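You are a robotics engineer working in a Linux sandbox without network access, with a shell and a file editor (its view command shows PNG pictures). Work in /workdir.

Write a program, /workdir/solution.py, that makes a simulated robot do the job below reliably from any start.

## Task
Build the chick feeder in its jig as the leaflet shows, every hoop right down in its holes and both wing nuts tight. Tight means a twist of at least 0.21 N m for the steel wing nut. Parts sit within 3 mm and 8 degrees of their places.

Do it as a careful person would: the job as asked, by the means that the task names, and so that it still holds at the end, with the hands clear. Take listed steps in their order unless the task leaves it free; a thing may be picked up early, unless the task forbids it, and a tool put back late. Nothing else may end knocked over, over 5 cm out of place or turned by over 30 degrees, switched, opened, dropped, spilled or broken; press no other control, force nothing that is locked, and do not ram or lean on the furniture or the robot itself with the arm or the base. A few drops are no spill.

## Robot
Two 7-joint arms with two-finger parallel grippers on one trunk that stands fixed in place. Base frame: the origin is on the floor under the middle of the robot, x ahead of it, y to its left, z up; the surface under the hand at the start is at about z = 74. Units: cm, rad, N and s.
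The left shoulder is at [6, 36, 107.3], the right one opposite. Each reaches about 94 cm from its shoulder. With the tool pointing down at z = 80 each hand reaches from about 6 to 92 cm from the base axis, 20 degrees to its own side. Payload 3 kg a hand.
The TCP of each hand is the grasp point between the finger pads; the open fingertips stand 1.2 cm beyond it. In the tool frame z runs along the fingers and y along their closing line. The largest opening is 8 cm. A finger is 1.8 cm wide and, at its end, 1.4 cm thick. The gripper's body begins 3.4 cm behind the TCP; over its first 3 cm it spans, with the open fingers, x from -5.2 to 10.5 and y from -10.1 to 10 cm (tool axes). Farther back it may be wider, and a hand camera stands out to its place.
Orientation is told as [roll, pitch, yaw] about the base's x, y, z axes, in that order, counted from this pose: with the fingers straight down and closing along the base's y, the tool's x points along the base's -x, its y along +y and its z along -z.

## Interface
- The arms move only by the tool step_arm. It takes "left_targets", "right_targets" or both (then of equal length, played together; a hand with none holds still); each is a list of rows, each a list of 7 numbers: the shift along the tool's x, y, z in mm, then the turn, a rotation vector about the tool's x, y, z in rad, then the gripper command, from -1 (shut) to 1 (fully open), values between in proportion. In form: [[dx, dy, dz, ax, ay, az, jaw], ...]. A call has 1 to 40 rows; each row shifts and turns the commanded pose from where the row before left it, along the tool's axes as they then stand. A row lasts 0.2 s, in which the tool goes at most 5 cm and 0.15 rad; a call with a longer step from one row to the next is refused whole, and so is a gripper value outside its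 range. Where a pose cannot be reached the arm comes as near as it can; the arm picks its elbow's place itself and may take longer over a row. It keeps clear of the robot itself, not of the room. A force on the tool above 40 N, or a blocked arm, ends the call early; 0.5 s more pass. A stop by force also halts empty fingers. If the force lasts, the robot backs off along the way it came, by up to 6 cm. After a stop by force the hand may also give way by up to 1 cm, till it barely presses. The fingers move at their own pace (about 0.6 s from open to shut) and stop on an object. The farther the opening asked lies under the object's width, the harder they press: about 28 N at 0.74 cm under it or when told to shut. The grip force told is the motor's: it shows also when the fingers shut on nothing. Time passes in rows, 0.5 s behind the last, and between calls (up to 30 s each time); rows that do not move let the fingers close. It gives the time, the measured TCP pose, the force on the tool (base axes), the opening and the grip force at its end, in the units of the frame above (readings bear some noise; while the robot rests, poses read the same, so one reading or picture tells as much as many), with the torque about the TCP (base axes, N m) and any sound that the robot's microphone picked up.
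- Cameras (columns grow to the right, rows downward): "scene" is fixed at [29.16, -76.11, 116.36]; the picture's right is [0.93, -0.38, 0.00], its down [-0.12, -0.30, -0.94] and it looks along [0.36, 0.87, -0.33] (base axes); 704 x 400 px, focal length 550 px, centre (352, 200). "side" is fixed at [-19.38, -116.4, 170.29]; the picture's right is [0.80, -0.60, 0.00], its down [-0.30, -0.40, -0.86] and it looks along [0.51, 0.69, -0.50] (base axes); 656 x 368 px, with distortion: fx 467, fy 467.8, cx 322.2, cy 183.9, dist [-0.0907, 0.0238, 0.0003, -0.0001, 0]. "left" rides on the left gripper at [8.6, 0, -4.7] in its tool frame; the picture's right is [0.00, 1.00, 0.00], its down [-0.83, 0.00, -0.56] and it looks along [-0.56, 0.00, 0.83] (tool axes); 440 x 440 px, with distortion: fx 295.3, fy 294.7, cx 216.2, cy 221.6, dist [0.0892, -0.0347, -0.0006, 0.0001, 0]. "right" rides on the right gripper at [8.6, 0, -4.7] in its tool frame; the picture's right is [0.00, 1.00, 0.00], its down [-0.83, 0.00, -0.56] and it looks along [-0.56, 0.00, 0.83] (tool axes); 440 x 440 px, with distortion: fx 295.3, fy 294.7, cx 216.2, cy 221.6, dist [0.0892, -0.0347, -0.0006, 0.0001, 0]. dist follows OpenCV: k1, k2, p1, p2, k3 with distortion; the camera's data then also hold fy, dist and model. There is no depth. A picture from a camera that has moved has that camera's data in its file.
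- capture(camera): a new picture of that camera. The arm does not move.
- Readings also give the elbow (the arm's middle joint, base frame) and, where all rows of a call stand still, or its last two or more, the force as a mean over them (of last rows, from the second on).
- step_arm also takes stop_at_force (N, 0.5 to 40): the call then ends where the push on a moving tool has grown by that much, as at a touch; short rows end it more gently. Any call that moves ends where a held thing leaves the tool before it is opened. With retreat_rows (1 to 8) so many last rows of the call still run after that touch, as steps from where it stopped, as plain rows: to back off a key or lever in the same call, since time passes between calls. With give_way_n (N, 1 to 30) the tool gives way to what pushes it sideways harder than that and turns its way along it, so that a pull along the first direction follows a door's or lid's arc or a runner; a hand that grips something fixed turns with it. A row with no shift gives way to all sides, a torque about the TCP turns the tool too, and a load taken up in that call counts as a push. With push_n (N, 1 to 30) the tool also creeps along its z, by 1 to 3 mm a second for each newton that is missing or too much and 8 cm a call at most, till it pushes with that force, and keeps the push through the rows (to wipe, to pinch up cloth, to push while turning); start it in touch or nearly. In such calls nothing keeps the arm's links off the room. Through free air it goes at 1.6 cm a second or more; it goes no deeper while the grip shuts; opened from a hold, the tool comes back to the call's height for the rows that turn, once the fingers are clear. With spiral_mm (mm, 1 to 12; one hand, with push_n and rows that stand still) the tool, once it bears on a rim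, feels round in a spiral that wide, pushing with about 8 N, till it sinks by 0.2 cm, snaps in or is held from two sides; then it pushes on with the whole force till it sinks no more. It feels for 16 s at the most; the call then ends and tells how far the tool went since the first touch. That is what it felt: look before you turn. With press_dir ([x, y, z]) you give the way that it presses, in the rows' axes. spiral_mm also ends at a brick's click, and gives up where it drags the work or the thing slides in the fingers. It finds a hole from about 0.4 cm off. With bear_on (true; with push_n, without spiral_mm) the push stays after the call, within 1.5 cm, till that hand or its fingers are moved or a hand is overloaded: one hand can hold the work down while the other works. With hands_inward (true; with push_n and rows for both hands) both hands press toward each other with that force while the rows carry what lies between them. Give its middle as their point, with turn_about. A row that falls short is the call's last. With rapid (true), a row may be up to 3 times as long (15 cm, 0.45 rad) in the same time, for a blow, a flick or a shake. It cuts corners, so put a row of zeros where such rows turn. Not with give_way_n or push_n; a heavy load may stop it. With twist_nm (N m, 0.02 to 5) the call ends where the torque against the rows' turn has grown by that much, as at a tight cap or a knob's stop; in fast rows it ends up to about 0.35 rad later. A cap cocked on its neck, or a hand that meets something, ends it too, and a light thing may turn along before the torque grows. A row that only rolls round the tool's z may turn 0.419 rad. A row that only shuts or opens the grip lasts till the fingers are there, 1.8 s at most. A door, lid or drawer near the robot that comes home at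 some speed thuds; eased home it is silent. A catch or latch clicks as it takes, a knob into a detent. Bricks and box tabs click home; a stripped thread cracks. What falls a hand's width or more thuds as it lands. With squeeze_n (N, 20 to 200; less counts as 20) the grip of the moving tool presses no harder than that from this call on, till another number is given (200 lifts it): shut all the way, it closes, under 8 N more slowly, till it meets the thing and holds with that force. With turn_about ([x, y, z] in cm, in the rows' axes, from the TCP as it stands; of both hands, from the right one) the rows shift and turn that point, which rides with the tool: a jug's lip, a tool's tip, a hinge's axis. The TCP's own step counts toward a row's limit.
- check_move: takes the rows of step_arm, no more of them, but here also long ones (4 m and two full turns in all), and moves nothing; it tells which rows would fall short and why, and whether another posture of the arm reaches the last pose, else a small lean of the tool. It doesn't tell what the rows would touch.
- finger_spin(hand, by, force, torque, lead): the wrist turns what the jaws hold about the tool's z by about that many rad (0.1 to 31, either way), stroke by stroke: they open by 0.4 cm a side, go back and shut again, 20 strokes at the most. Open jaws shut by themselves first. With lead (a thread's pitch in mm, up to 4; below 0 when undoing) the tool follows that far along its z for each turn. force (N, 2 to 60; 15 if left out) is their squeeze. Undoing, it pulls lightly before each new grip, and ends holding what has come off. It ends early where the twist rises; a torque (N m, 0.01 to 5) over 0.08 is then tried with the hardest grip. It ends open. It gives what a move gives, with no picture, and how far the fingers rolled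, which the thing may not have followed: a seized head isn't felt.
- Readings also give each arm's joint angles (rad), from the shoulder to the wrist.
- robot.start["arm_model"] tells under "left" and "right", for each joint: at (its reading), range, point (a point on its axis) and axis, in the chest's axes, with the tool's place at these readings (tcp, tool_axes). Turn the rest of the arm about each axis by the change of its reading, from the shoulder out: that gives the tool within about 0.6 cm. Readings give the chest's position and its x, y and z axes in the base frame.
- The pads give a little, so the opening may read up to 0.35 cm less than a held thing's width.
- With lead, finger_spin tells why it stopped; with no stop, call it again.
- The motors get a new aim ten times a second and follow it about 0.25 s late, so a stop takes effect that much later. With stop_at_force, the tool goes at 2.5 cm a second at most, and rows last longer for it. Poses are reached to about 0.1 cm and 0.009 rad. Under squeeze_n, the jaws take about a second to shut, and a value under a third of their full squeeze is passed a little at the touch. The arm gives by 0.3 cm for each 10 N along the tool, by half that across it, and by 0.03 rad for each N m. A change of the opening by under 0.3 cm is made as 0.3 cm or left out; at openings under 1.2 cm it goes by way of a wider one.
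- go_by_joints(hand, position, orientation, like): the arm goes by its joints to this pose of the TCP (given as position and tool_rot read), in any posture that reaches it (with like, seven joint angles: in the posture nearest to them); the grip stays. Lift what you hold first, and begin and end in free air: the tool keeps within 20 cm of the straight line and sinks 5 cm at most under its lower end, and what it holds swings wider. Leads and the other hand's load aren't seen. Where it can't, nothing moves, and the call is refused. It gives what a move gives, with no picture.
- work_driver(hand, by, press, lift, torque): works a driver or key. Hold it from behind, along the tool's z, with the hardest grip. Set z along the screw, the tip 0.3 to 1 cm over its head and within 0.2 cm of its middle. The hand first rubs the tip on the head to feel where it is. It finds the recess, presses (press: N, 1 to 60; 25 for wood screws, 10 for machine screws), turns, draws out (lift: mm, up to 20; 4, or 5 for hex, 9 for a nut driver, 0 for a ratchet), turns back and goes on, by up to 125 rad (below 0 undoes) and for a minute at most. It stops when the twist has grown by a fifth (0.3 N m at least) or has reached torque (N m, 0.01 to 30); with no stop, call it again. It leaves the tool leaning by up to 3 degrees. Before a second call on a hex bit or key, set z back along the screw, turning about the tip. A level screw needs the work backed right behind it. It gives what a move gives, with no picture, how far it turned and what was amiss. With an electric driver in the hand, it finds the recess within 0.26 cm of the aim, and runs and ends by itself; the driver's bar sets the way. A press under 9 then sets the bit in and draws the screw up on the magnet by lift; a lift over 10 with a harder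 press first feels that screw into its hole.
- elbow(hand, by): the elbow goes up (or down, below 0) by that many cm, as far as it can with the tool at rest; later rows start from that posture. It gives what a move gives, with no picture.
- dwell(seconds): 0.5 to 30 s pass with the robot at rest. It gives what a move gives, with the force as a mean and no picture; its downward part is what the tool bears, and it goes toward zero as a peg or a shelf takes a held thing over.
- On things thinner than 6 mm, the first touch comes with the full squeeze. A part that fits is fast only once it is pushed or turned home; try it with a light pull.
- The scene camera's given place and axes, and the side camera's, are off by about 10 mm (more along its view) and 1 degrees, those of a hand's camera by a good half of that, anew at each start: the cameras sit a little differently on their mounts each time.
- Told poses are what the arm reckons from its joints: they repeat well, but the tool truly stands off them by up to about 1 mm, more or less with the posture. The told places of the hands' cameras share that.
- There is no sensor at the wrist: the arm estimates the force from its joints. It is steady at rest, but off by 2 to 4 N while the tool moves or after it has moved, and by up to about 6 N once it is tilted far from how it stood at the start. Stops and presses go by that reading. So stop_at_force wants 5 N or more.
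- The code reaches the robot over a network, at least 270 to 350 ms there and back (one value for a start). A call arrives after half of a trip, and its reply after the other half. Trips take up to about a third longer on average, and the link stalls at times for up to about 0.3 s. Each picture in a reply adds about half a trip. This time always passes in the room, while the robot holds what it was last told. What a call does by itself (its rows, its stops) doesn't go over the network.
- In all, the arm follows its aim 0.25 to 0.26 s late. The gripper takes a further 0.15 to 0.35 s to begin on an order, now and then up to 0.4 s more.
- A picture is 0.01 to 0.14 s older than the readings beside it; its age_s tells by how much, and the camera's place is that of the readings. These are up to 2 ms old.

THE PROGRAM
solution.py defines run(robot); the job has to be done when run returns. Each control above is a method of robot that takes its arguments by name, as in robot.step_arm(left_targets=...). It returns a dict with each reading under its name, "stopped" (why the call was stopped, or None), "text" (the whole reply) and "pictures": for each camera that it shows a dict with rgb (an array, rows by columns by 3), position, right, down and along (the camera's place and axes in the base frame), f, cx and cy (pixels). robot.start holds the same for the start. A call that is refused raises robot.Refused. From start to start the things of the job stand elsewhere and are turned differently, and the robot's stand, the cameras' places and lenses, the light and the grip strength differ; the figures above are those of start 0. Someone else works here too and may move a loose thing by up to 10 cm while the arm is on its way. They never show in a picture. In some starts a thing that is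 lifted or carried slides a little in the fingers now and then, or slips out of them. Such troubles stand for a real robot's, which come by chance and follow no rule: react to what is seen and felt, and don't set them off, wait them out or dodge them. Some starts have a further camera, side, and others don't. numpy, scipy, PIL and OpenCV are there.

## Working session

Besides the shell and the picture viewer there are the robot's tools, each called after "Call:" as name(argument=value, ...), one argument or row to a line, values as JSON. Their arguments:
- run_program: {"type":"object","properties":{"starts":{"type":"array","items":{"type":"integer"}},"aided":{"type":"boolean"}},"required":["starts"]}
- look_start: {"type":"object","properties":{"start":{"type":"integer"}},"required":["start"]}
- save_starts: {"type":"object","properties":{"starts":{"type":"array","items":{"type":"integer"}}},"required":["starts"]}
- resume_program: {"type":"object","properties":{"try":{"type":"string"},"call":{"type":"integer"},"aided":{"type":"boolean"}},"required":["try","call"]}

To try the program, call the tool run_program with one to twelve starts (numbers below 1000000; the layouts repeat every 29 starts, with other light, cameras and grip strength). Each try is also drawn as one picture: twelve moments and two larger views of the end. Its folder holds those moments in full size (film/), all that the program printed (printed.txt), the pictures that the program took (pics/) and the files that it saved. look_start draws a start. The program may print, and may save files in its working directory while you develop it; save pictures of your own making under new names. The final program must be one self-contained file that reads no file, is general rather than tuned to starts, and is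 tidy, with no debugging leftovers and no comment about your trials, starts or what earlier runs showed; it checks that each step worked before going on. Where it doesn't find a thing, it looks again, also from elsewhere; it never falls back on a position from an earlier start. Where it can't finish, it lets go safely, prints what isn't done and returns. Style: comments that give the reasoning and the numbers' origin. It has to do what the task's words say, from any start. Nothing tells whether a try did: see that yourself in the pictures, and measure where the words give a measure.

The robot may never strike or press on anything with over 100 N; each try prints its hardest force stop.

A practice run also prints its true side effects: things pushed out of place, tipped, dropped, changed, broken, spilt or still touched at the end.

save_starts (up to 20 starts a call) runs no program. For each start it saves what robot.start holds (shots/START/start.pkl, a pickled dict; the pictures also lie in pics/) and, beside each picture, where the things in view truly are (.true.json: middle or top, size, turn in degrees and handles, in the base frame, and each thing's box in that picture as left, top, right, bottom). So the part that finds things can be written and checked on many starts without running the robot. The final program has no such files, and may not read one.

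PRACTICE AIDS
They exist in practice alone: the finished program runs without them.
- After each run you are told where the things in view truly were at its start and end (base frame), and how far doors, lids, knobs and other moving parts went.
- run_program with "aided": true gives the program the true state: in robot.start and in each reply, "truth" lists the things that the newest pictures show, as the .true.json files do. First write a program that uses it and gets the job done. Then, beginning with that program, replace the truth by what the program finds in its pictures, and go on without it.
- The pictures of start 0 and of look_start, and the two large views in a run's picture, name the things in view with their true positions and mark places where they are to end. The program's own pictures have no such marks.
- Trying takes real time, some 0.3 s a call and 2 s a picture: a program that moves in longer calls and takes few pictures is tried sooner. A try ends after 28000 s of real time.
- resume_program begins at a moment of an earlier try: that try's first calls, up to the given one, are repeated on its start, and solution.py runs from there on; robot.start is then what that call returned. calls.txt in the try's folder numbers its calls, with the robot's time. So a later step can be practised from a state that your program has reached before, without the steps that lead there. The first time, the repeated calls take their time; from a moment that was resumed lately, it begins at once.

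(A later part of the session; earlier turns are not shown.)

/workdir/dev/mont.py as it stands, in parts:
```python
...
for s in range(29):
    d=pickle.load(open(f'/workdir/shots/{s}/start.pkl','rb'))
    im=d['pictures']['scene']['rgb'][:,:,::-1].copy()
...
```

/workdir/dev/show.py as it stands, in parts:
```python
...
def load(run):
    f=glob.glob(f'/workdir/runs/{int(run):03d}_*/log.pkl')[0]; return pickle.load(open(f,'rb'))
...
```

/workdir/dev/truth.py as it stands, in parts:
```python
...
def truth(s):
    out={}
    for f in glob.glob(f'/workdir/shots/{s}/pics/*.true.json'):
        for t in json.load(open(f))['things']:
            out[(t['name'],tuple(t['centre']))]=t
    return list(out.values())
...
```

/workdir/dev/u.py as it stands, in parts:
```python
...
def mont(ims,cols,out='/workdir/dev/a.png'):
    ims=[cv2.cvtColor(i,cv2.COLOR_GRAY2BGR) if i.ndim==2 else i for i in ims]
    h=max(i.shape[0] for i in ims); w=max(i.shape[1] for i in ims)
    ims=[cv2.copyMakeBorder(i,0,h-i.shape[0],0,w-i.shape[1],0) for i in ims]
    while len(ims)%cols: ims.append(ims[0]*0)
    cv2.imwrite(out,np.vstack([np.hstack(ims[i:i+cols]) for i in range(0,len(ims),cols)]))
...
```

```bash
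cd /workdir && cat src/10_base.py src/20_view.py src/30_hand.py src/40_trough.py
```

```text
"""Builds the chick feeder in its jig, in the leaflet's order: two partitions,
eight hoops, two fork brackets, two wing nuts, the spinner bar.

Everything is found with the hand cameras, which are first calibrated on the
trough's hole pattern.  Lengths are in cm and angles in degrees unless noted.
The parts' sizes were measured in rectified close-ups; the hand's come from the
robot's description and from pictures of it.
"""
import itertools

import cv2
import numpy as np
from scipy.ndimage import map_coordinates
from scipy.optimize import least_squares, minimize
from scipy.spatial import cKDTree
from scipy.spatial.transform import Rotation

X, Y, Z = np.eye(3)
TOOL_DOWN = np.diag([-1.0, 1.0, -1.0])   # the tool's axes at roll = pitch = yaw = 0
CAMERA_AT = np.array([8.6, 0.0, -4.7])   # the hand camera, in the tool frame
CAMERA_ALONG = np.array([-0.5635, 0.0, 0.8261])
SHOULDER = {"left": np.array([6.0, 36.0, 107.3]), "right": np.array([6.0, -36.0, 107.3])}
FINGERTIP = 1.2                          # beyond the TCP


class Trouble(Exception):
    """A step did not work and cannot be mended."""


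# ------------------------------------------------------------------ geometry

def turn(axis, degrees):
    return Rotation.from_rotvec(np.radians(degrees) * np.asarray(axis, float)).as_matrix()


def down(yaw=0.0, pitch=0.0, roll=0.0):
    """Tool axes for fingers down.  A positive pitch lifts the camera's side."""
    return turn(Z, yaw) @ turn(Y, pitch) @ turn(X, roll) @ TOOL_DOWN


def heading(degrees):
    return turn(Z, degrees) @ X


def bearing(v):
    return float(np.degrees(np.arctan2(v[1], v[0])))


def wrap(degrees, period=360.0):
    return (degrees + period / 2) % period - period / 2


def norm(v):
    return np.linalg.norm(v, axis=-1)


def at_height(p, z):
    return np.array([p[0], p[1], z], float)


def angle_between(a, b):
    return np.degrees(Rotation.from_matrix(a.T @ b).magnitude())


class Pose:
    """A rigid frame: origin p and axes R (as columns)."""

    def __init__(self, p, R=np.eye(3)):
        self.p, self.R = np.array(p, float), np.array(R, float)

    def __call__(self, points):
        return np.asarray(points, float) @ self.R.T + self.p

    def __matmul__(self, other):
        return Pose(self(other.p), self.R @ other.R)

    def inv(self):
        return Pose(-self.R.T @ self.p, self.R.T)

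    def shifted(self, d):
        return Pose(self.p + d, self.R)

    def turned(self, axis, degrees, about):
        R = turn(axis, degrees)
        return Pose(about + R @ (self.p - about), R @ self.R)

    def nudged(self, v):
        """Shifted by v[:3] and turned by the rotation vector v[3:] (rad), in its own axes."""
        return self @ Pose(v[:3], Rotation.from_rotvec(v[3:6]).as_matrix())

    @property
    def yaw(self):
        return bearing(self.R[:, 0])


def flat(p, yaw):
    return Pose(p, turn(Z, yaw))


# ------------------------------------------------------------------ pictures

class View:
    """One picture of a hand camera, with that camera's calibrated place."""

    def __init__(self, picture, mount, opening):
        self.rgb = np.asarray(picture["rgb"])
        self.opening = opening
        u, _, vt = np.linalg.svd(np.column_stack([picture[k] for k in ("right", "down", "along")]))
        self.told = Pose(picture["position"], u @ vt)
        self.K = np.array([[picture["f"], 0, picture["cx"]],
                           [0, picture.get("fy", picture["f"]), picture["cy"]], [0, 0, 1.0]])
        self.dist = np.array(picture.get("dist", np.zeros(5)), float)
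        self.cam = self.told.nudged(mount)
        # Logarithms make contrasts the same in light and shade; the 12 keeps
        # the grain of the darkest parts down.
        self.logs = np.log(self.rgb.astype(np.float32) + 12)
        self.bright = self.logs.mean(2)

    def project(self, points):
        q = (np.asarray(points, float) - self.cam.p) @ self.cam.R
        depth = np.maximum(q[..., 2], 1e-3)
        x, y = np.clip(q[..., 0] / depth, -1.3, 1.3), np.clip(q[..., 1] / depth, -1.3, 1.3)
        r2, (k1, k2, p1, p2, k3) = x * x + y * y, self.dist
        gain = 1 + r2 * (k1 + r2 * (k2 + r2 * k3))
        u = x * gain + 2 * p1 * x * y + p2 * (r2 + 2 * x * x)
        v = y * gain + p1 * (r2 + 2 * y * y) + 2 * p2 * x * y
        return np.stack([self.K[0, 0] * u + self.K[0, 2], self.K[1, 1] * v + self.K[1, 2]], -1)

    def on_level(self, pixels, z):
        """Where the pixels' rays meet the height z."""
        pixels = np.asarray(pixels, float)
        xy = cv2.undistortPoints(pixels.reshape(-1, 1, 2), self.K, self.dist).reshape(-1, 2)
        rays = np.c_[xy, np.ones(len(xy))] @ self.cam.R.T
        points = self.cam.p + rays * ((z - self.cam.p[2]) / np.minimum(rays[:, 2], -1e-3))[:, None]
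        return points.reshape(pixels.shape[:-1] + (3,))

    def shows(self, pixels, border=4):
        """True for pixels in the picture and not behind the hand's own fingers."""
        u, v = pixels[..., 0], pixels[..., 1]
        rows, columns = self.bright.shape
        inside = (u > border) & (u < columns - border) & (v > border) & (v < rows - border)
        # The fingers fill the rows from 305 down.  Their inner edges lie 26 px
        # from the middle column per cm of half opening; 14 px covers the mount's error.
        between = np.abs(u - self.K[0, 2]) < 13 * self.opening - 14
        return inside & ((v < 305) | between)

    def sample(self, image, points):
        uv = self.project(points).astype(np.float32)
        return cv2.remap(image, uv[..., 0], uv[..., 1], cv2.INTER_LINEAR, borderMode=cv2.BORDER_REPLICATE)


def patch(pose, half_x, half_y, step):
    """A grid of points in a pose's xy plane, indexed [x, y]."""
    nx, ny = int(round(half_x / step)), int(round(half_y / step))
    x, y = np.meshgrid(np.arange(-nx, nx + 1) * step, np.arange(-ny, ny + 1) * step, indexing="ij")
    return pose(np.stack([x, y, 0 * x], -1))


def dark_dots(view, z, diameter):
    """Places at the height z of round spots that are darker than all around them."""
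    distance = norm(view.on_level(view.K[:2, 2], z) - view.cam.p)
    sigma = float(np.clip(0.33 * diameter * view.K[0, 0] / distance, 1.0, 4.0))
    g = cv2.GaussianBlur(view.bright, (0, 0), sigma)
    xx, yy, xy = (cv2.Sobel(g, cv2.CV_32F, i, j, ksize=3) / 4 for i, j in ((2, 0), (0, 2), (1, 1)))
    # The Hessian's smaller eigenvalue is large for a dot and near zero for a line.
    strength = ((xx + yy) / 2 - np.hypot((xx - yy) / 2, xy)) * sigma ** 2
    peaks = (strength == cv2.dilate(strength, np.ones((5, 5)))) & (strength > 0.02)
    pixels = np.argwhere(peaks)[np.argsort(-strength[peaks])][:, ::-1].astype(float)
    pixels = pixels[view.shows(pixels)][:150]
    return view.on_level(pixels, z) if len(pixels) else np.zeros((0, 3))


def dot_centre(view, guess, diameter):
    """The centroid of a dark round spot near a place, or None if there is none."""
    place = np.array(guess, float)
    for _ in range(4):
        grid = patch(Pose(place), 1.1 * diameter, 1.1 * diameter, diameter / 16)
        radius = norm(grid - place) / diameter
        level = np.exp(view.sample(view.bright, grid))
        around, core = np.median(level[(radius > 0.85) & (radius < 1.05)]), np.percentile(level[radius < 0.6], 10)
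        if core > 0.8 * around:
            return None
        # Clipped, so that light that falls into part of a hole does not pull the centroid.
        weight = np.clip((0.87 * around - level) / (0.87 * around - max(core, 0.55 * around)), 0, 1) * (radius < 0.92)
        place = (grid * weight[..., None]).sum((0, 1)) / weight.sum()
    return place if norm(place - guess) < 0.7 * diameter else None


def match_pattern(dots, pattern, yaws, scales=(1.0,), reach=0.3):
    """The flat pose that lays most of a pattern's points on dots, and the pairs (point, dot)."""
    if len(dots) < 4:
        return None, []
    best = (0, None, None)
    for yaw, scale in itertools.product(yaws, scales):
        offsets = scale * pattern @ turn(Z, yaw).T
        votes = (dots[:, None] - offsets[None]).reshape(-1, 3)
        counts = cKDTree(votes).query_ball_point(votes, reach, return_length=True)
        if counts.max() > best[0]:
            best = (counts.max(), flat(votes[counts.argmax()], yaw), scale)
    _, pose, scale = best
    places = pose(scale * pattern)
    for _ in range(3):
        gap, index = cKDTree(dots).query(places)
        near = gap < 1.3 * reach
        if near.sum() < 4:
            return None, []
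        # An affine map takes up the scale and skew of a camera that is not yet calibrated.
        design = np.c_[pattern[:, :2], np.ones(len(pattern))]
        affine = np.linalg.lstsq(design[near], dots[index[near]], rcond=None)[0]
        if np.ptp(pattern[near, :2], axis=0).min() > 1:
            places, pose = design @ affine, flat(affine[2], bearing(affine[0]))
    return pose, [(i, dots[index[i]]) for i in np.flatnonzero(near)]


# ------------------------------------------------------------------ the arms

class Hand:
    """One arm.  Rows continue from the commanded pose, so that is tracked as `aim`."""

    def __init__(self, robot, side):
        self.robot, self.side = robot, side
        self.sign = 1 if side == "left" else -1
        self.mount = np.zeros(6)         # the camera's true place in its told frame
        self.trough = None               # as this arm reckons; the arms differ by up to 1 mm
        self.read(robot.start)
        self.aim, self.jaw = self.pose, 8.0

    def read(self, reply):
        self.reply = reply
        rotation = Rotation.from_euler("xyz", reply[self.side + "_tool_rot"]).as_matrix()
        self.pose = Pose(reply[self.side + "_position"], rotation @ TOOL_DOWN)
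        self.joints = np.array(reply[self.side + "_joint angles"])
        self.force = np.array(reply[self.side + "_ft_force"])
        self.moment = np.array(reply[self.side + "_moment"])
        self.opening = reply[self.side + "_opening"]

    def rows(self, path, start):
        rows = []
        for pose in path:
            step = start.inv() @ pose
            rows.append([*map(float, step.p * 10), *map(float, Rotation.from_matrix(step.R).as_rotvec()),
                         float(np.clip(self.jaw / 4 - 1, -1, 1))])
            start = pose
        return rows

    def follow(self, path, **options):
        """Plays a list of poses, one a row.  Returns why it was stopped, or None."""
        for first in range(0, len(path), 40):
            part = path[first:first + 40]
            self.read(self.robot.step_arm(**{self.side + "_targets": self.rows(part, self.aim)}, **options))
            self.aim = part[-1]
            if self.reply["stopped"]:
                self.aim = self.pose
                return self.reply["stopped"]
        return None

    def line(self, goal, step=4.0, start=None, twist=8.0):
        """Poses along the straight way to a goal; a row may go 5 cm and 8.6 degrees."""
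        start = start or self.aim
        spin = Rotation.from_matrix(start.R.T @ goal.R).as_rotvec()
        n = max(1, int(np.ceil(max(norm(goal.p - start.p) / step, np.degrees(norm(spin)) / twist) - 1e-6)))
        return [Pose(start.p + (goal.p - start.p) * i / n, start.R @ Rotation.from_rotvec(spin * i / n).as_matrix())
                for i in range(1, n + 1)]

    def move(self, goal, step=4.0, **options):
        return self.follow(self.line(goal, step), **options)

    def swing(self, goal, start=None):
        """Like line(), but turning about the vertical the way that the wrist's range allows."""
        start = start or self.aim
        (yaw0, lean0), (yaw1, lean1) = self.split(start), self.split(goal)
        tilt = Rotation.from_matrix(lean0.T @ lean1).as_rotvec()
        n = max(1, int(np.ceil(max(norm(goal.p - start.p) / 4, (abs(yaw1 - yaw0) + np.degrees(norm(tilt))) / 8))))
        return [Pose(start.p + (goal.p - start.p) * t,
                     turn(Z, yaw0 + (yaw1 - yaw0) * t) @ lean0 @ Rotation.from_rotvec(tilt * t).as_matrix())
                for t in np.arange(1, n + 1) / n]

    def split(self, pose):
        """A tool's yaw, unwrapped about the middle of the wrist's range, and the lean that is left."""
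        yaw = bearing(pose.R[:, 1]) - 90
        middle = self.middle_yaw(pose.p)
        return middle + wrap(yaw - middle), turn(Z, -yaw) @ pose.R

    def middle_yaw(self, p):
        # The last joint's range is centred 45 degrees off the arm's own bearing.
        return bearing(p - SHOULDER[self.side]) - 45 * self.sign

    def grip(self, opening):
        self.jaw = opening
        return self.follow([self.aim])

    def settle(self, goal):
        """Arrives within about 0.5 mm.  The arm ignores steps under 1 mm, so it comes in by 2 mm steps from above."""
        for _ in range(3):
            above = goal.shifted(0.4 * Z)
            stopped = self.follow(self.line(above, 1.0) + [above, goal.shifted(0.2 * Z), goal])
            if stopped or (norm(self.pose.p - goal.p) < 0.06 and angle_between(self.pose.R, goal.R) < 0.35):
                return stopped
            self.aim = self.pose
        return None

    def look(self):
        picture = self.robot.capture(camera=self.side)["pictures"][self.side]
        return View(picture, self.mount, self.opening)


def viewpoint(target, distance, yaw=0.0, pitch=0.0):
    """The tool pose from which the hand camera looks at a target."""
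    R = down(yaw, pitch)
    return Pose(target - R @ (CAMERA_ALONG * distance + CAMERA_AT), R)


# ---------------------------------------------------------------- the trough
# Its frame: origin in the middle at the rim's height, x along it to the robot's left.

RIM = 5.4                                # above the bench
HOLE_PITCH, HOLE_SPAN, HOLE_DIAMETER = 2.8, 6.9, 0.45
HOLES = np.array([[(i - 3.5) * HOLE_PITCH, side * HOLE_SPAN / 2, 0] for i in range(8) for side in (-1, 1)])


def see_holes(view, trough):
    """Pairs (index, pixel) of the rim's holes that show near where a trough pose puts them."""
    found = []
    for i, place in enumerate(trough(HOLES)):
        if view.shows(view.project(place), 8):
            centre = dot_centre(view, place, HOLE_DIAMETER)
            if centre is not None:
                found.append((i, view.project(centre)))
    return found


def search_trough(view, rim_z, yaws=np.arange(0, 180, 1.5)):
    """Looks for the hole pattern anywhere in a picture; returns a rough pose and the holes seen."""
    pose, pairs = match_pattern(dark_dots(view, rim_z, HOLE_DIAMETER), HOLES, yaws, (0.97, 1.0, 1.03))
    seen = [(i, dot_centre(view, dot, HOLE_DIAMETER)) for i, dot in pairs]
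    seen = [(i, view.project(centre)) for i, centre in seen if centre is not None]
    # Without a hole at each end, the pattern could lie one pitch further on.
    if len(seen) < 12 or not {0, 7} <= {i // 2 for i, _ in seen}:
        return None, []
    return pose, seen


def calibrate(sightings, trough):
    """Fits the trough's pose and the camera's mount to holes seen from several sides."""
    def errors(v):
        holes = flat(v[:3], v[3])(HOLES)
        out = [v[4:7] / 3, v[7:] / 0.06]   # a weak pull toward the told mount
        for view, seen in sightings:
            view.cam = view.told.nudged(v[4:])
            out.append((view.project(holes[[i for i, _ in seen]]) - [uv for _, uv in seen]).ravel())
        return np.concatenate(out)

    fit = least_squares(errors, np.r_[trough.p, trough.yaw, np.zeros(6)], loss="soft_l1", f_scale=0.4, x_scale="jac")
    return flat(fit.x[:3], fit.x[3]), fit.x[4:], np.median(np.abs(errors(fit.x)[6:]))
```

View /workdir/start0/pics/000_scene.png

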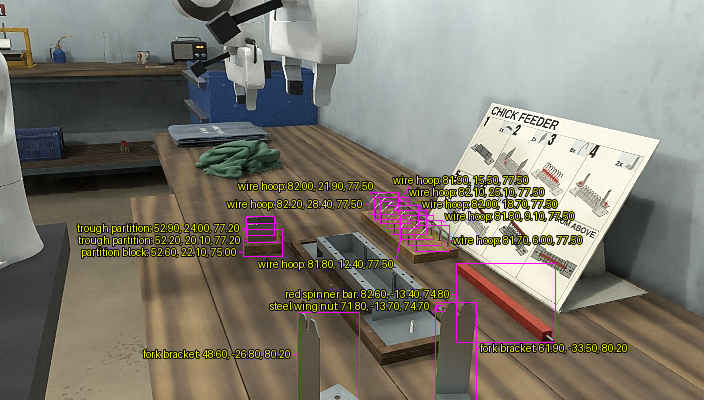

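```bash
cd /workdir && cat dev/truth.py dev/e6.py dev/show.py dev/meas.py && python3 -c "
import sys; sys.path.insert(0,'dev')
from truth import truth
for t in truth(0): print(t)
" && ls runs runs/005_start2 && python3 -c "
import sys; sys.path.insert(0,'dev')
import pickle
L=pickle.load(open('runs/005_start2/log.pkl','rb'))
for i,l in enumerate(L): print(i,l.get('tag'),l.get('side'),l.keys() if i==0 else '')
"
```

```text
import json,glob
def truth(s):
    out={}
    for f in glob.glob(f'/workdir/shots/{s}/pics/*.true.json'):
        for t in json.load(open(f))['things']:
            out[(t['name'],tuple(t['centre']))]=t
    return list(out.values())
if __name__=='__main__':
  for s in range(29):
    T=truth(s)
    def f(n): return ' '.join(f"({t['centre'][0]:.0f},{t['centre'][1]:.0f} y{t['yaw']:.0f}{' t%d z%.1f'%(t['tilt'],t['centre'][2]) if 'nut' in n else ''})" for t in T if t['name']==n)
    h=[t for t in T if t['name']=='wire hoop']
    print(s,'blk',f('partition block'),'hoop',len(h),h[0]['centre'][:2],h[-1]['centre'][:2],h[0]['yaw'],'br',f('fork bracket'),'bar',f('red spinner bar'),'nut',f('steel wing nut'), set(t['name'] for t in T)-{'partition block','wire hoop','fork bracket','red spinner bar','steel wing nut','trough partition'} or '')
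  print({(t['name'],tuple(t['size'])) for s in range(29) for t in truth(s)})
  print({(t['name'],tuple(t['foot_top_z'])) for s in range(29) for t in truth(s)})
def main(robot):
    H={s:Hand(robot,s) for s in ('left','right')}
    def park(h): h.follow(h.swing(Pose([38,45*h.sign,104],down())))
    for side,other in (('right','left'),('left','right')):
        h=H[side]; park(H[other])
        h.move(Pose(at_height(h.aim.p,max(h.aim.p[2],100)),h.aim.R))
        TAG[0]='survey'
        for x,y,pitch in ((46,32,22),(70,32,10),(46,5,22),(68,5,8)):
            h.follow(h.swing(viewpoint(np.array([x,y*h.sign,74]),40,0,pitch))); v=h.look()
        TAG[0]='find'
        T=H[other].trough
        if T is None:
            h.follow(h.swing(viewpoint(np.array([62,-7,79.4]),32,0,15))); v=h.look()
            T,seen=search_trough(v,79.4); print(T and (T.p,T.yaw),len(seen))
        S=[]; TAG[0]='cal'
        for dy,d,yaw,pitch in ((0,20,0,15),(-2,24,-70,10),(0,23,35,0),(-2,24,80,15),(0,25,140,20),(0,27,0,0)):
            g=viewpoint(T.p+[0,0,0],d,-h.sign*yaw,pitch)
            st=h.follow(h.swing(g)); v=h.look()
            T1,seen=search_trough(v,79.4,T.yaw+np.arange(-3,3.1,1.5)); print(side,len(seen),np.round(h.pose.p-g.p,2),h.joints,st)
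            if seen: S.append((v,seen))
        h.trough,h.mount,err=calibrate(S,T); print(side,h.trough.p,h.trough.yaw,h.mount,err)
        TAG[0]='fingers'
        h.follow(h.swing(Pose([55,0,95],down())))
        for w in (0,8): h.grip(w); h.look()
import sys,pickle,cv2,numpy as np,glob
# usage: show.py run idx,idx,.. scale cols [rot]
def load(run):
    f=glob.glob(f'/workdir/runs/{int(run):03d}_*/log.pkl')[0]; return pickle.load(open(f,'rb'))
def mont(ims,cols,out='/workdir/dev/a.png'):
    h=max(i.shape[0] for i in ims); w=max(i.shape[1] for i in ims)
    ims=[cv2.copyMakeBorder(i,0,h-i.shape[0],0,w-i.shape[1],0) for i in ims]
    while len(ims)%cols: ims.append(ims[0]*0)
    cv2.imwrite(out,np.vstack([np.hstack(ims[i:i+cols]) for i in range(0,len(ims),cols)]))
if __name__=='__main__':
    L=load(sys.argv[1]); idx=range(len(L)) if sys.argv[2]=='all' else eval('list('+sys.argv[2]+')' if 'range' in sys.argv[2] else '['+sys.argv[2]+']'); sc=float(sys.argv[3]); ims=[]
    for i in idx:
        im=L[i]['pic']['rgb'][:,:,::-1]
        if len(sys.argv)>5 and sys.argv[5]=='rot': im=im[::-1,::-1]
        elif len(sys.argv)>5: x0,y0,x1,y1=eval(sys.argv[5]); im=im[y0:y1,x0:x1]
        im=cv2.resize(im,None,fx=sc,fy=sc,interpolation=cv2.INTER_CUBIC if sc>=1 else cv2.INTER_AREA)
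        cv2.putText(im,f"{i} {L[i]['tag']}",(4,16),0,.5,(0,255,255),1); ims.append(im)
    mont(ims,int(sys.argv[4]))
import sys; sys.path.insert(0,'/workdir/dev')
from show import *; from cam import *
def grid(v,o,ex,ey,w,h,res=.02,step=.5,gam=.75):
    nx,ny=int(w/res)|1,int(h/res)|1
    im=v.plane(o,ex,ey,nx,ny,res)[:,:,::-1]; im=(255*(im/255.)**gam).astype(np.uint8).copy()
    for a in np.arange(-30,30,step):
        for b in np.arange(-30,30,step):
            u,t=int(round(a/res+(nx-1)/2)),int(round(b/res+(ny-1)/2))
            if 0<=u<nx and 0<=t<ny:
                big=abs(a-round(a))<1e-6 and abs(b-round(b))<1e-6
                cv2.circle(im,(u,t),2 if big else 1,(0,0,255) if (abs(a)<1e-6 or abs(b)<1e-6) else (0,255,0),-1)
    return im
{'name': 'trough partition', 'centre': [52.9, 24.0, 77.2], 'size': [0.2, 5.4, 4.8], 'yaw': -100.0, 'tilt': 0, 'foot_top_z': [74.8, 79.6], 'box': [47, 76, 75, 151]}
{'name': 'trough partition', 'centre': [52.2, 20.1, 77.2], 'size': [0.2, 5.4, 4.8], 'yaw': -100.0, 'tilt': 0, 'foot_top_z': [74.8, 79.6], 'box': [-10, 66, 30, 142]}
{'name': 'wire hoop', 'centre': [82.2, 28.4, 77.5], 'size': [0.4, 7.4, 5.8], 'yaw': -91.0, 'tilt': 1, 'foot_top_z': [74.6, 80.4], 'box': [145, 295, 156, 346]}
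{'name': 'wire hoop', 'centre': [82.1, 25.1, 77.5], 'size': [0.4, 7.4, 5.8], 'yaw': -91.0, 'tilt': 1, 'foot_top_z': [74.6, 80.4], 'box': [120, 295, 135, 345]}
{'name': 'wire hoop', 'centre': [82.0, 21.9, 77.5], 'size': [0.4, 7.4, 5.8], 'yaw': -91.0, 'tilt': 1, 'foot_top_z': [74.6, 80.4], 'box': [95, 294, 115, 346]}
{'name': 'wire hoop', 'centre': [82.0, 18.7, 77.5], 'size': [0.4, 7.4, 5.8], 'yaw': -91.0, 'tilt': 1, 'foot_top_z': [74.6, 80.4], 'box': [70, 294, 94, 345]}
{'name': 'wire hoop', 'centre': [81.9, 15.5, 77.5], 'size': [0.4, 7.4, 5.8], 'yaw': -91.0, 'tilt': 1, 'foot_top_z': [74.6, 80.4], 'box': [48, 294, 61, 318]}
{'name': 'wire hoop', 'centre': [81.8, 12.4, 77.5], 'size': [0.4, 7.4, 5.8], 'yaw': -91.0, 'tilt': 1, 'foot_top_z': [74.6, 80.4], 'box': [23, 294, 37, 319]}
{'name': 'wire hoop', 'centre': [81.8, 9.1, 77.5], 'size': [0.4, 7.4, 5.8], 'yaw': -91.0, 'tilt': 1, 'foot_top_z': [74.6, 80.4], 'box': [-6, 294, 13, 339]}
{'name': 'wire hoop', 'centre': [81.7, 6.0, 77.5], 'size': [0.4, 7.4, 5.8], 'yaw': -91.0, 'tilt': 1, 'foot_top_z': [74.6, 80.4], 'box': [-9, 325, 6, 344]}
{'name': 'fork bracket', 'centre': [48.6, -26.8, 80.2], 'size': [6.1, 4.0, 12.4], 'yaw': 18.0, 'tilt': 0, 'foot_top_z': [74.0, 86.4]}
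{'name': 'fork bracket', 'centre': [61.9, -33.5, 80.2], 'size': [6.1, 4.0, 12.4], 'yaw': -109.0, 'tilt': 0, 'foot_top_z': [74.0, 86.4]}
{'name': 'red spinner bar', 'centre': [82.6, -13.4, 74.8], 'size': [26.8, 1.7, 1.7], 'yaw': -93.0, 'tilt': 0, 'foot_top_z': [74.0, 75.7]}
{'name': 'steel wing nut', 'centre': [72.2, -2.3, 75.0], 'size': [3.1, 1.4, 2.0], 'yaw': -84.0, 'tilt': 0, 'foot_top_z': [74.0, 76.0]}
{'name': 'steel wing nut', 'centre': [71.8, -13.7, 74.7], 'size': [3.1, 1.4, 2.0], 'yaw': 79.0, 'tilt': 90, 'foot_top_z': [74.0, 75.4]}
{'name': 'partition block', 'centre': [52.6, 22.1, 75.0], 'size': [8.0, 7.0, 2.0], 'yaw': -100.0, 'tilt': 0, 'foot_top_z': [74.0, 76.0], 'box': [-10, 49, 101, 149]}
runs:
003_start2
004_start2
005_start2
006_start2
007_start2
008_start2
009_start2
010_start0
010_start14
010_start27
010_start3
010_start8
010_start9

runs/005_start2:
calls.txt
film
film.png
log.pkl
pics
printed.txt
solution.py
0 trough right dict_keys(['tag', 'side', 'cam', 'pic', 'p', 'R', 'q', 'open', 'truth'])
1 trough right 
2 trough right 
3 trough right 
4 trough right 
5 trough right 
6 trough right 
7 stud right 
8 stud right 
9 nutU right 
10 nutU right 
11 nutU right 
12 nutL right 
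13 nutL right 
14 hoop right 
15 hoop right 
16 br right 
17 br right 
18 br right 
19 hand right 
20 hand right 
21 hand right 
22 shut left 
23 hand right 
```

```bash
cd /workdir && python3 dev/show.py 5 0,1,3,5,7,8,9,12,14,15,16,17 1 4 && cp dev/a.png dev/b.png && python3 dev/show.py 4 all 1 4; python3 -c "
import pickle
L=pickle.load(open('/workdir/runs/004_start2/log.pkl','rb')); print(len(L))"
```

```text
8
```

View /workdir/dev/b.png

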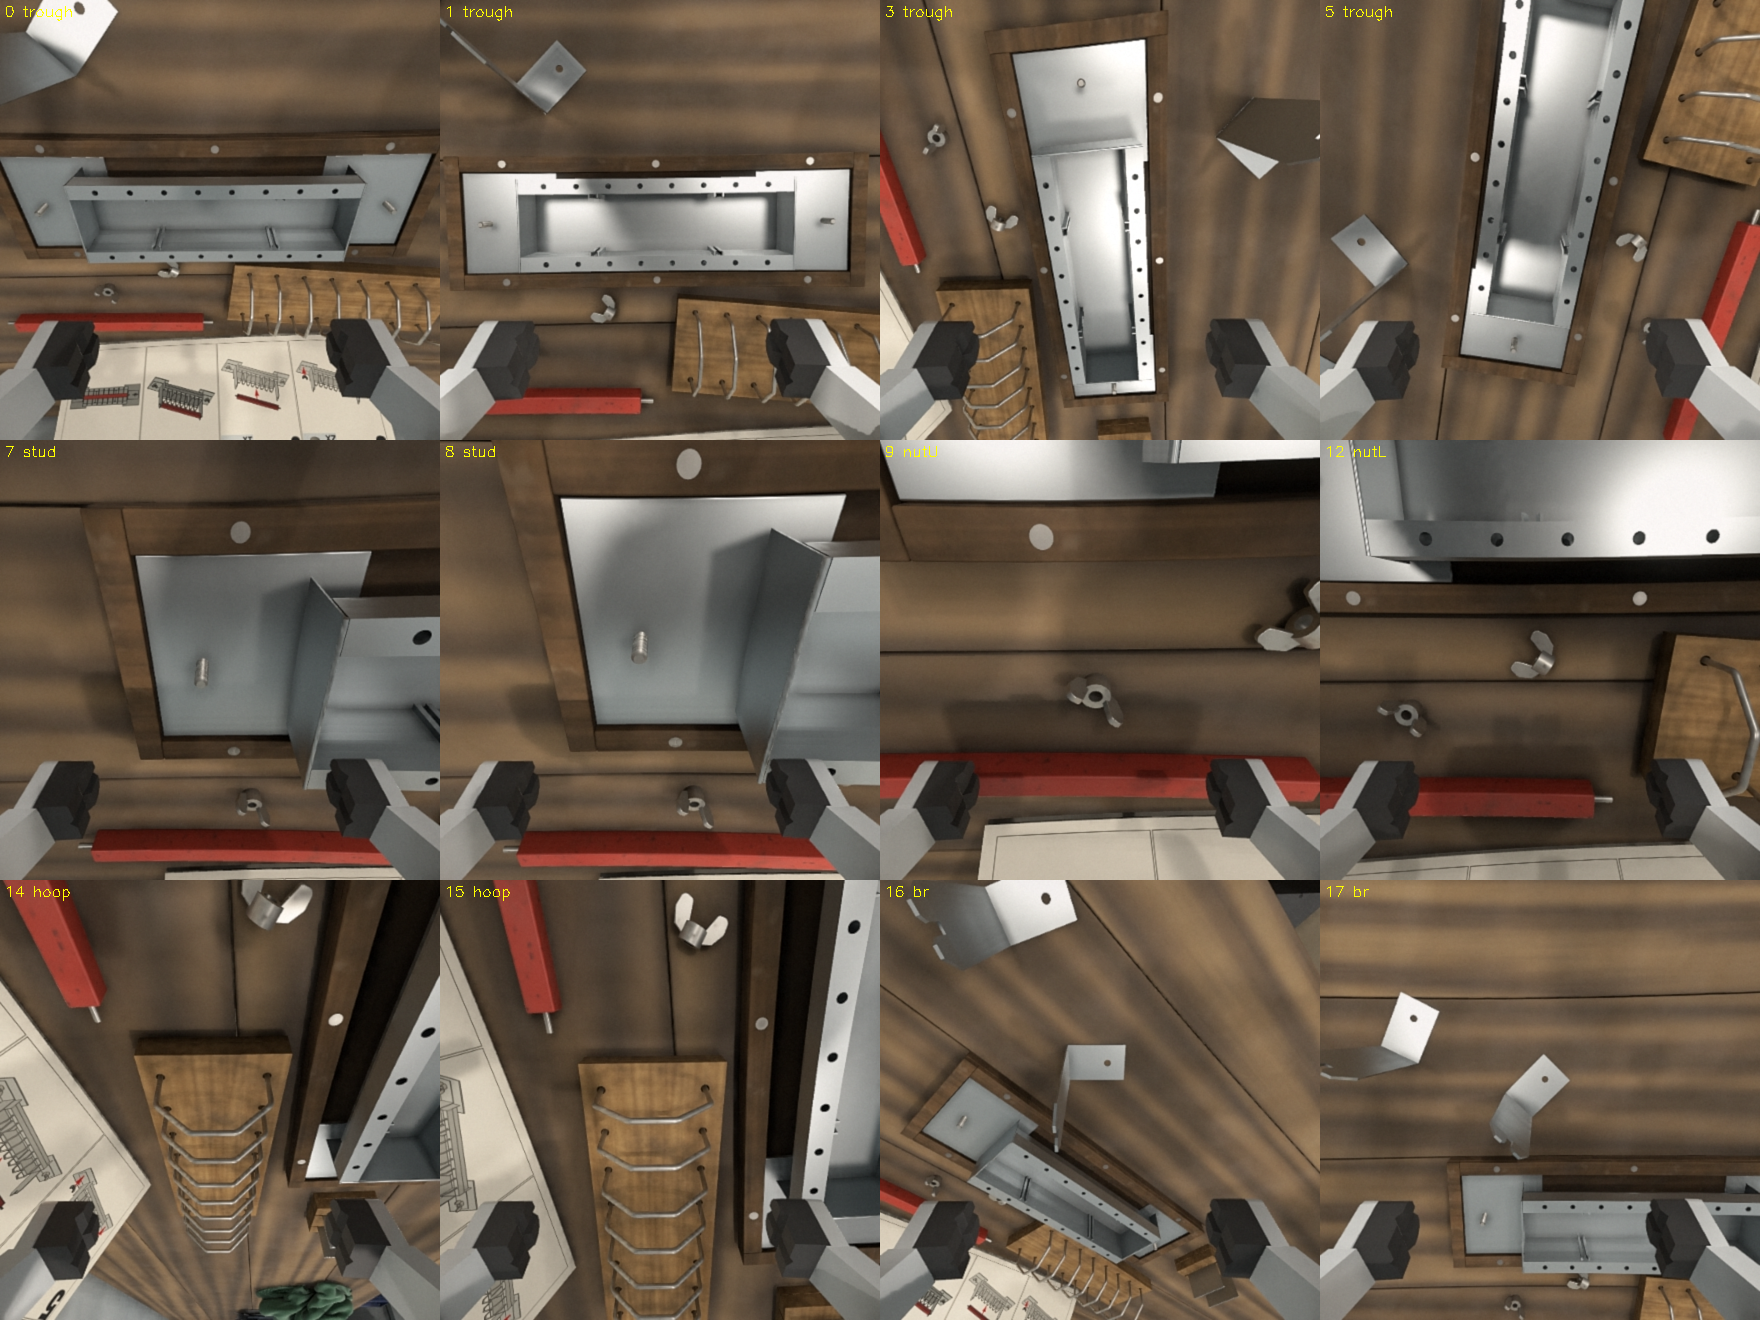

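View /workdir/dev/a.png

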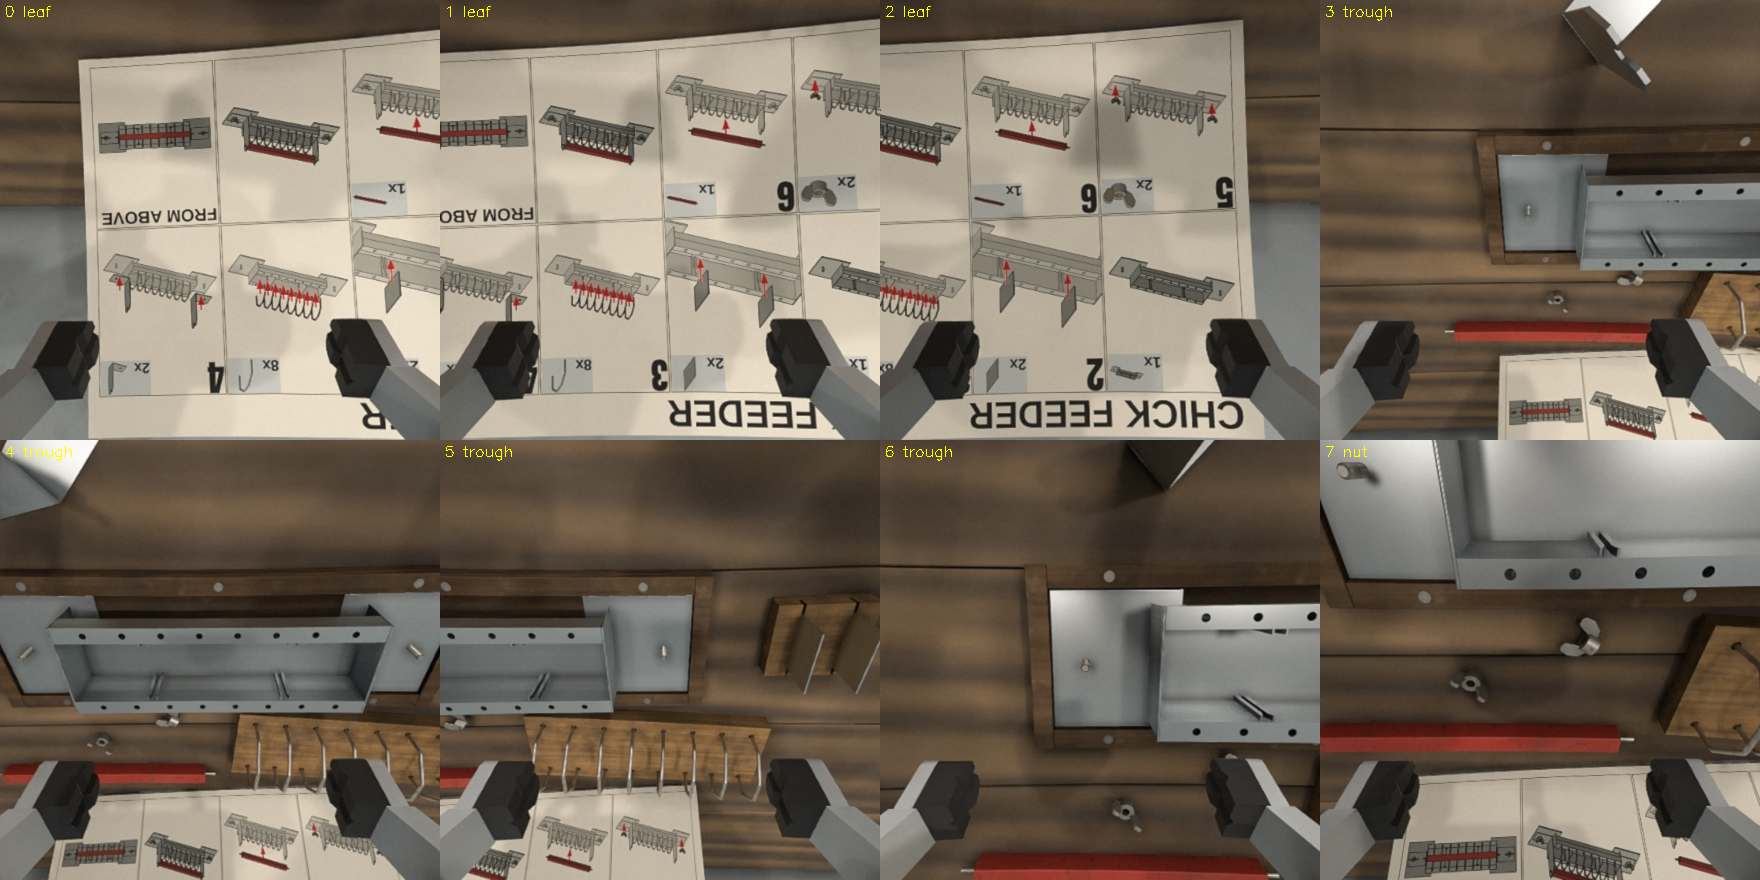

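```bash
cd /workdir && cat > dev/t.py <<'E'
from u import *
ims=[]
for s in range(29):
    st=pickle.load(open(f'/workdir/shots/{s}/start.pkl','rb'))
    im=st['pictures']['scene']['rgb'][:,:,::-1]
    im=cv2.resize(im,(352,200),interpolation=cv2.INTER_AREA); cv2.putText(im,str(s),(3,14),0,.5,(0,255,255),1); ims.append(im)
mont(ims,5)
E
cd dev && python3 t.py; python3 truth.py
```

```text
0 blk (53,22 y-100) hoop 8 [82.2, 28.4] [81.7, 6.0] -91.0 br (49,-27 y18) (62,-34 y-109) bar (83,-13 y-93) nut (72,-2 y-84 t0 z75.0) (72,-14 y79 t90 z74.7) 
1 blk (51,14 y-100) hoop 8 [75.8, 7.0] [76.3, -15.4] -89.0 br (51,-39 y-86) (62,-48 y-7) bar (84,-35 y14) nut (67,-12 y170 t90 z74.7) (71,-22 y14 t90 z74.7) 
2 blk  hoop 8 [73.5, 24.0] [71.7, 1.7] -95.0 br (38,-26 y153) (44,-12 y135) bar (78,-16 y89) nut (68,-8 y-33 t90 z74.7) (72,-16 y-129 t0 z75.0) {'feeder trough'}
3 blk  hoop 8 [80.1, 24.4] [76.1, 2.3] -100.0 br (75,-9 y-75) (47,-9 y-168) bar (65,-33 y-4) nut (72,-19 y57 t90 z74.7) (82,-27 y-88 t90 z74.7) {'feeder trough'}
4 blk (48,33 y-69) hoop 8 [72.4, 32.6] [71.3, 10.3] -93.0 br (73,-12 y64) (50,-33 y159) bar (79,-16 y-89) nut (71,2 y131 t90 z74.7) (70,-22 y61 t90 z74.7) 
5 blk (56,27 y-123) hoop 8 [75.7, 20.4] [73.9, -1.9] -95.0 br (45,-22 y-158) (53,-47 y-77) bar (78,-24 y-90) nut (72,-23 y-70 t90 z74.7) (73,-16 y-134 t90 z74.7) 
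6 blk (54,22 y-82) hoop 8 [70.7, 19.4] [75.3, -2.6] -78.0 br (70,-38 y76) (50,-39 y22) bar (80,-29 y-91) nut (70,-15 y-74 t0 z75.0) (73,-24 y-96 t90 z74.7) 
7 blk (53,20 y-91) hoop 8 [72.3, 22.4] [70.7, 0.0] -94.0 br (58,-41 y-95) (48,-25 y162) bar (70,-33 y0) nut (71,-12 y103 t90 z74.7) (79,-9 y148 t90 z74.7) 
8 blk (52,14 y-128) hoop 8 [78.7, 29.3] [78.3, 6.9] -91.0 br (77,-16 y107) (51,-12 y-136) bar (80,-37 y-174) nut (73,0 y-117 t90 z74.7) (78,-27 y47 t90 z74.7) 
9 blk (57,24 y-83) hoop 8 [76.6, 20.3] [72.5, -1.8] -101.0 br (53,-40 y-31) (72,-37 y-152) bar (45,-1 y74) nut (72,-16 y60 t90 z74.7) (72,-27 y-145 t90 z74.7) 
10 blk (61,37 y-110) hoop 8 [73.3, 24.4] [75.7, 2.2] -84.0 br (62,-26 y116) (73,-22 y-22) bar (40,-7 y88) nut (78,-6 y26 t90 z74.7) (76,-14 y-70 t90 z74.7) 
11 blk (54,23 y-93) hoop 8 [72.7, 15.3] [75.4, -6.9] -83.0 br (63,-39 y-80) (51,-45 y-151) bar (79,-31 y-85) nut (72,-14 y77 t90 z74.7) (71,-36 y93 t90 z74.7) 
12 blk (56,24 y-126) hoop 8 [72.1, 21.0] [76.2, -1.0] -79.0 br (49,-18 y134) (54,-35 y-39) bar (79,-19 y-99) nut (68,-19 y-102 t90 z74.7) (73,-18 y-98 t90 z74.7) 
13 blk  hoop 8 [77.1, 28.4] [76.0, 6.0] -93.0 br (69,-20 y42) (46,-20 y66) bar (77,-21 y-91) nut (70,-12 y-112 t90 z74.7) (62,-26 y178 t90 z74.7) {'feeder trough'}
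14 blk (68,37 y-118) hoop 8 [80.2, 29.6] [81.0, 7.2] -88.0 br (41,-8 y174) (70,-29 y-71) bar (77,-20 y94) nut (83,-1 y174 t90 z74.7) (72,-14 y97 t90 z74.7) 
15 blk (48,23 y-91) hoop 8 [77.3, 32.9] [72.6, 10.9] -102.0 br (46,-33 y-93) (58,-30 y-163) bar (79,-10 y-97) nut (69,3 y-76 t90 z74.7) (70,-13 y11 t90 z74.7) 
16 blk  hoop 8 [74.9, 14.9] [73.3, -7.5] -94.0 br (56,-41 y141) (49,-25 y172) bar (76,-26 y94) nut (68,-16 y38 t90 z74.7) (70,-21 y101 t90 z74.7) {'feeder trough'}
17 blk (56,22 y-88) hoop 8 [74.5, 20.1] [71.7, -2.2] -97.0 br (57,-35 y-85) (64,-45 y-156) bar (42,-21 y71) nut (75,-15 y-77 t90 z74.7) (70,-32 y132 t90 z74.7) 
18 blk (51,25 y-103) hoop 8 [75.7, 28.0] [76.6, 5.6] -88.0 br (46,-15 y43) (62,-30 y83) bar (79,-24 y-86) nut (67,-10 y-78 t90 z74.7) (72,-4 y-75 t0 z75.0) 
19 blk  hoop 8 [75.8, 26.7] [73.1, 4.4] -97.0 br (72,-24 y28) (47,-17 y71) bar (78,-20 y-90) nut (68,-6 y16 t90 z74.7) (72,-15 y-121 t90 z74.7) {'feeder trough'}
20 blk  hoop 8 [81.8, 28.6] [78.8, 6.4] -98.0 br (53,-10 y-146) (51,-30 y138) bar (83,-14 y-90) nut (73,-17 y-76 t90 z74.7) (72,-5 y-100 t90 z74.7) {'feeder trough'}
21 blk  hoop 8 [76.5, 30.8] [77.6, 8.4] -87.0 br (65,-30 y-99) (46,-30 y-155) bar (83,-16 y-90) nut (72,-17 y-60 t90 z74.7) (74,-28 y98 t90 z74.7) {'feeder trough'}
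22 blk (48,15 y-66) hoop 8 [77.3, 14.8] [70.8, -6.6] -107.0 br (49,-32 y-72) (63,-39 y106) bar (81,-29 y93) nut (68,-23 y-123 t90 z74.7) (75,-27 y-20 t90 z74.7) 
23 blk  hoop 8 [77.6, 15.3] [76.4, -7.0] -93.0 br (56,-36 y-160) (72,-36 y122) bar (78,-28 y-90) nut (69,-25 y74 t90 z74.7) (74,-20 y-78 t90 z74.7) {'feeder trough'}
24 blk  hoop 8 [77.2, 17.9] [77.8, -4.5] -88.0 br (63,-36 y57) (48,-24 y-54) bar (81,-22 y-89) nut (74,-14 y66 t90 z74.7) (70,-25 y-116 t90 z74.7) {'feeder trough'}
25 blk (53,20 y-125) hoop 8 [75.7, 18.8] [76.5, -3.6] -88.0 br (40,-26 y159) (53,-5 y-178) bar (81,-26 y-88) nut (75,-16 y-84 t90 z74.7) (65,-32 y-82 t90 z74.7) 
26 blk  hoop 8 [73.0, 29.7] [75.3, 7.5] -84.0 br (46,5 y-160) (66,-29 y-17) bar (78,-13 y-89) nut (69,-0 y-95 t90 z74.7) (71,-9 y-163 t90 z74.7) {'feeder trough'}
27 blk  hoop 8 [78.4, 11.5] [76.6, -10.8] -95.0 br (73,-43 y63) (54,-41 y90) bar (84,-35 y-87) nut (78,-25 y-37 t90 z74.7) (74,-30 y166 t90 z74.7) {'feeder trough'}
28 blk (58,17 y-113) hoop 8 [80.8, 31.6] [82.1, 9.2] -87.0 br (62,-29 y-136) (50,-18 y-126) bar (87,-25 y-106) nut (79,-5 y7 t90 z74.7) (78,-16 y-151 t90 z74.7) 
{('partition block', (8.0, 7.0, 2.0)), ('red spinner bar', (26.8, 1.7, 1.7)), ('feeder trough', (38.0, 10.0, 4.2)), ('trough partition', (0.2, 5.4, 4.8)), ('wire hoop', (0.4, 7.4, 5.8)), ('fork bracket', (6.1, 4.0, 12.4)), ('steel wing nut', (3.1, 1.4, 2.0))}
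{('fork bracket', (74.0, 86.4)), ('feeder trough', (75.2, 79.4)), ('steel wing nut', (74.0, 76.0)), ('trough partition', (74.8, 79.6)), ('partition block', (74.0, 76.0)), ('wire hoop', (74.6, 80.4)), ('steel wing nut', (74.0, 75.4)), ('red spinner bar', (74.0, 75.7))}
```

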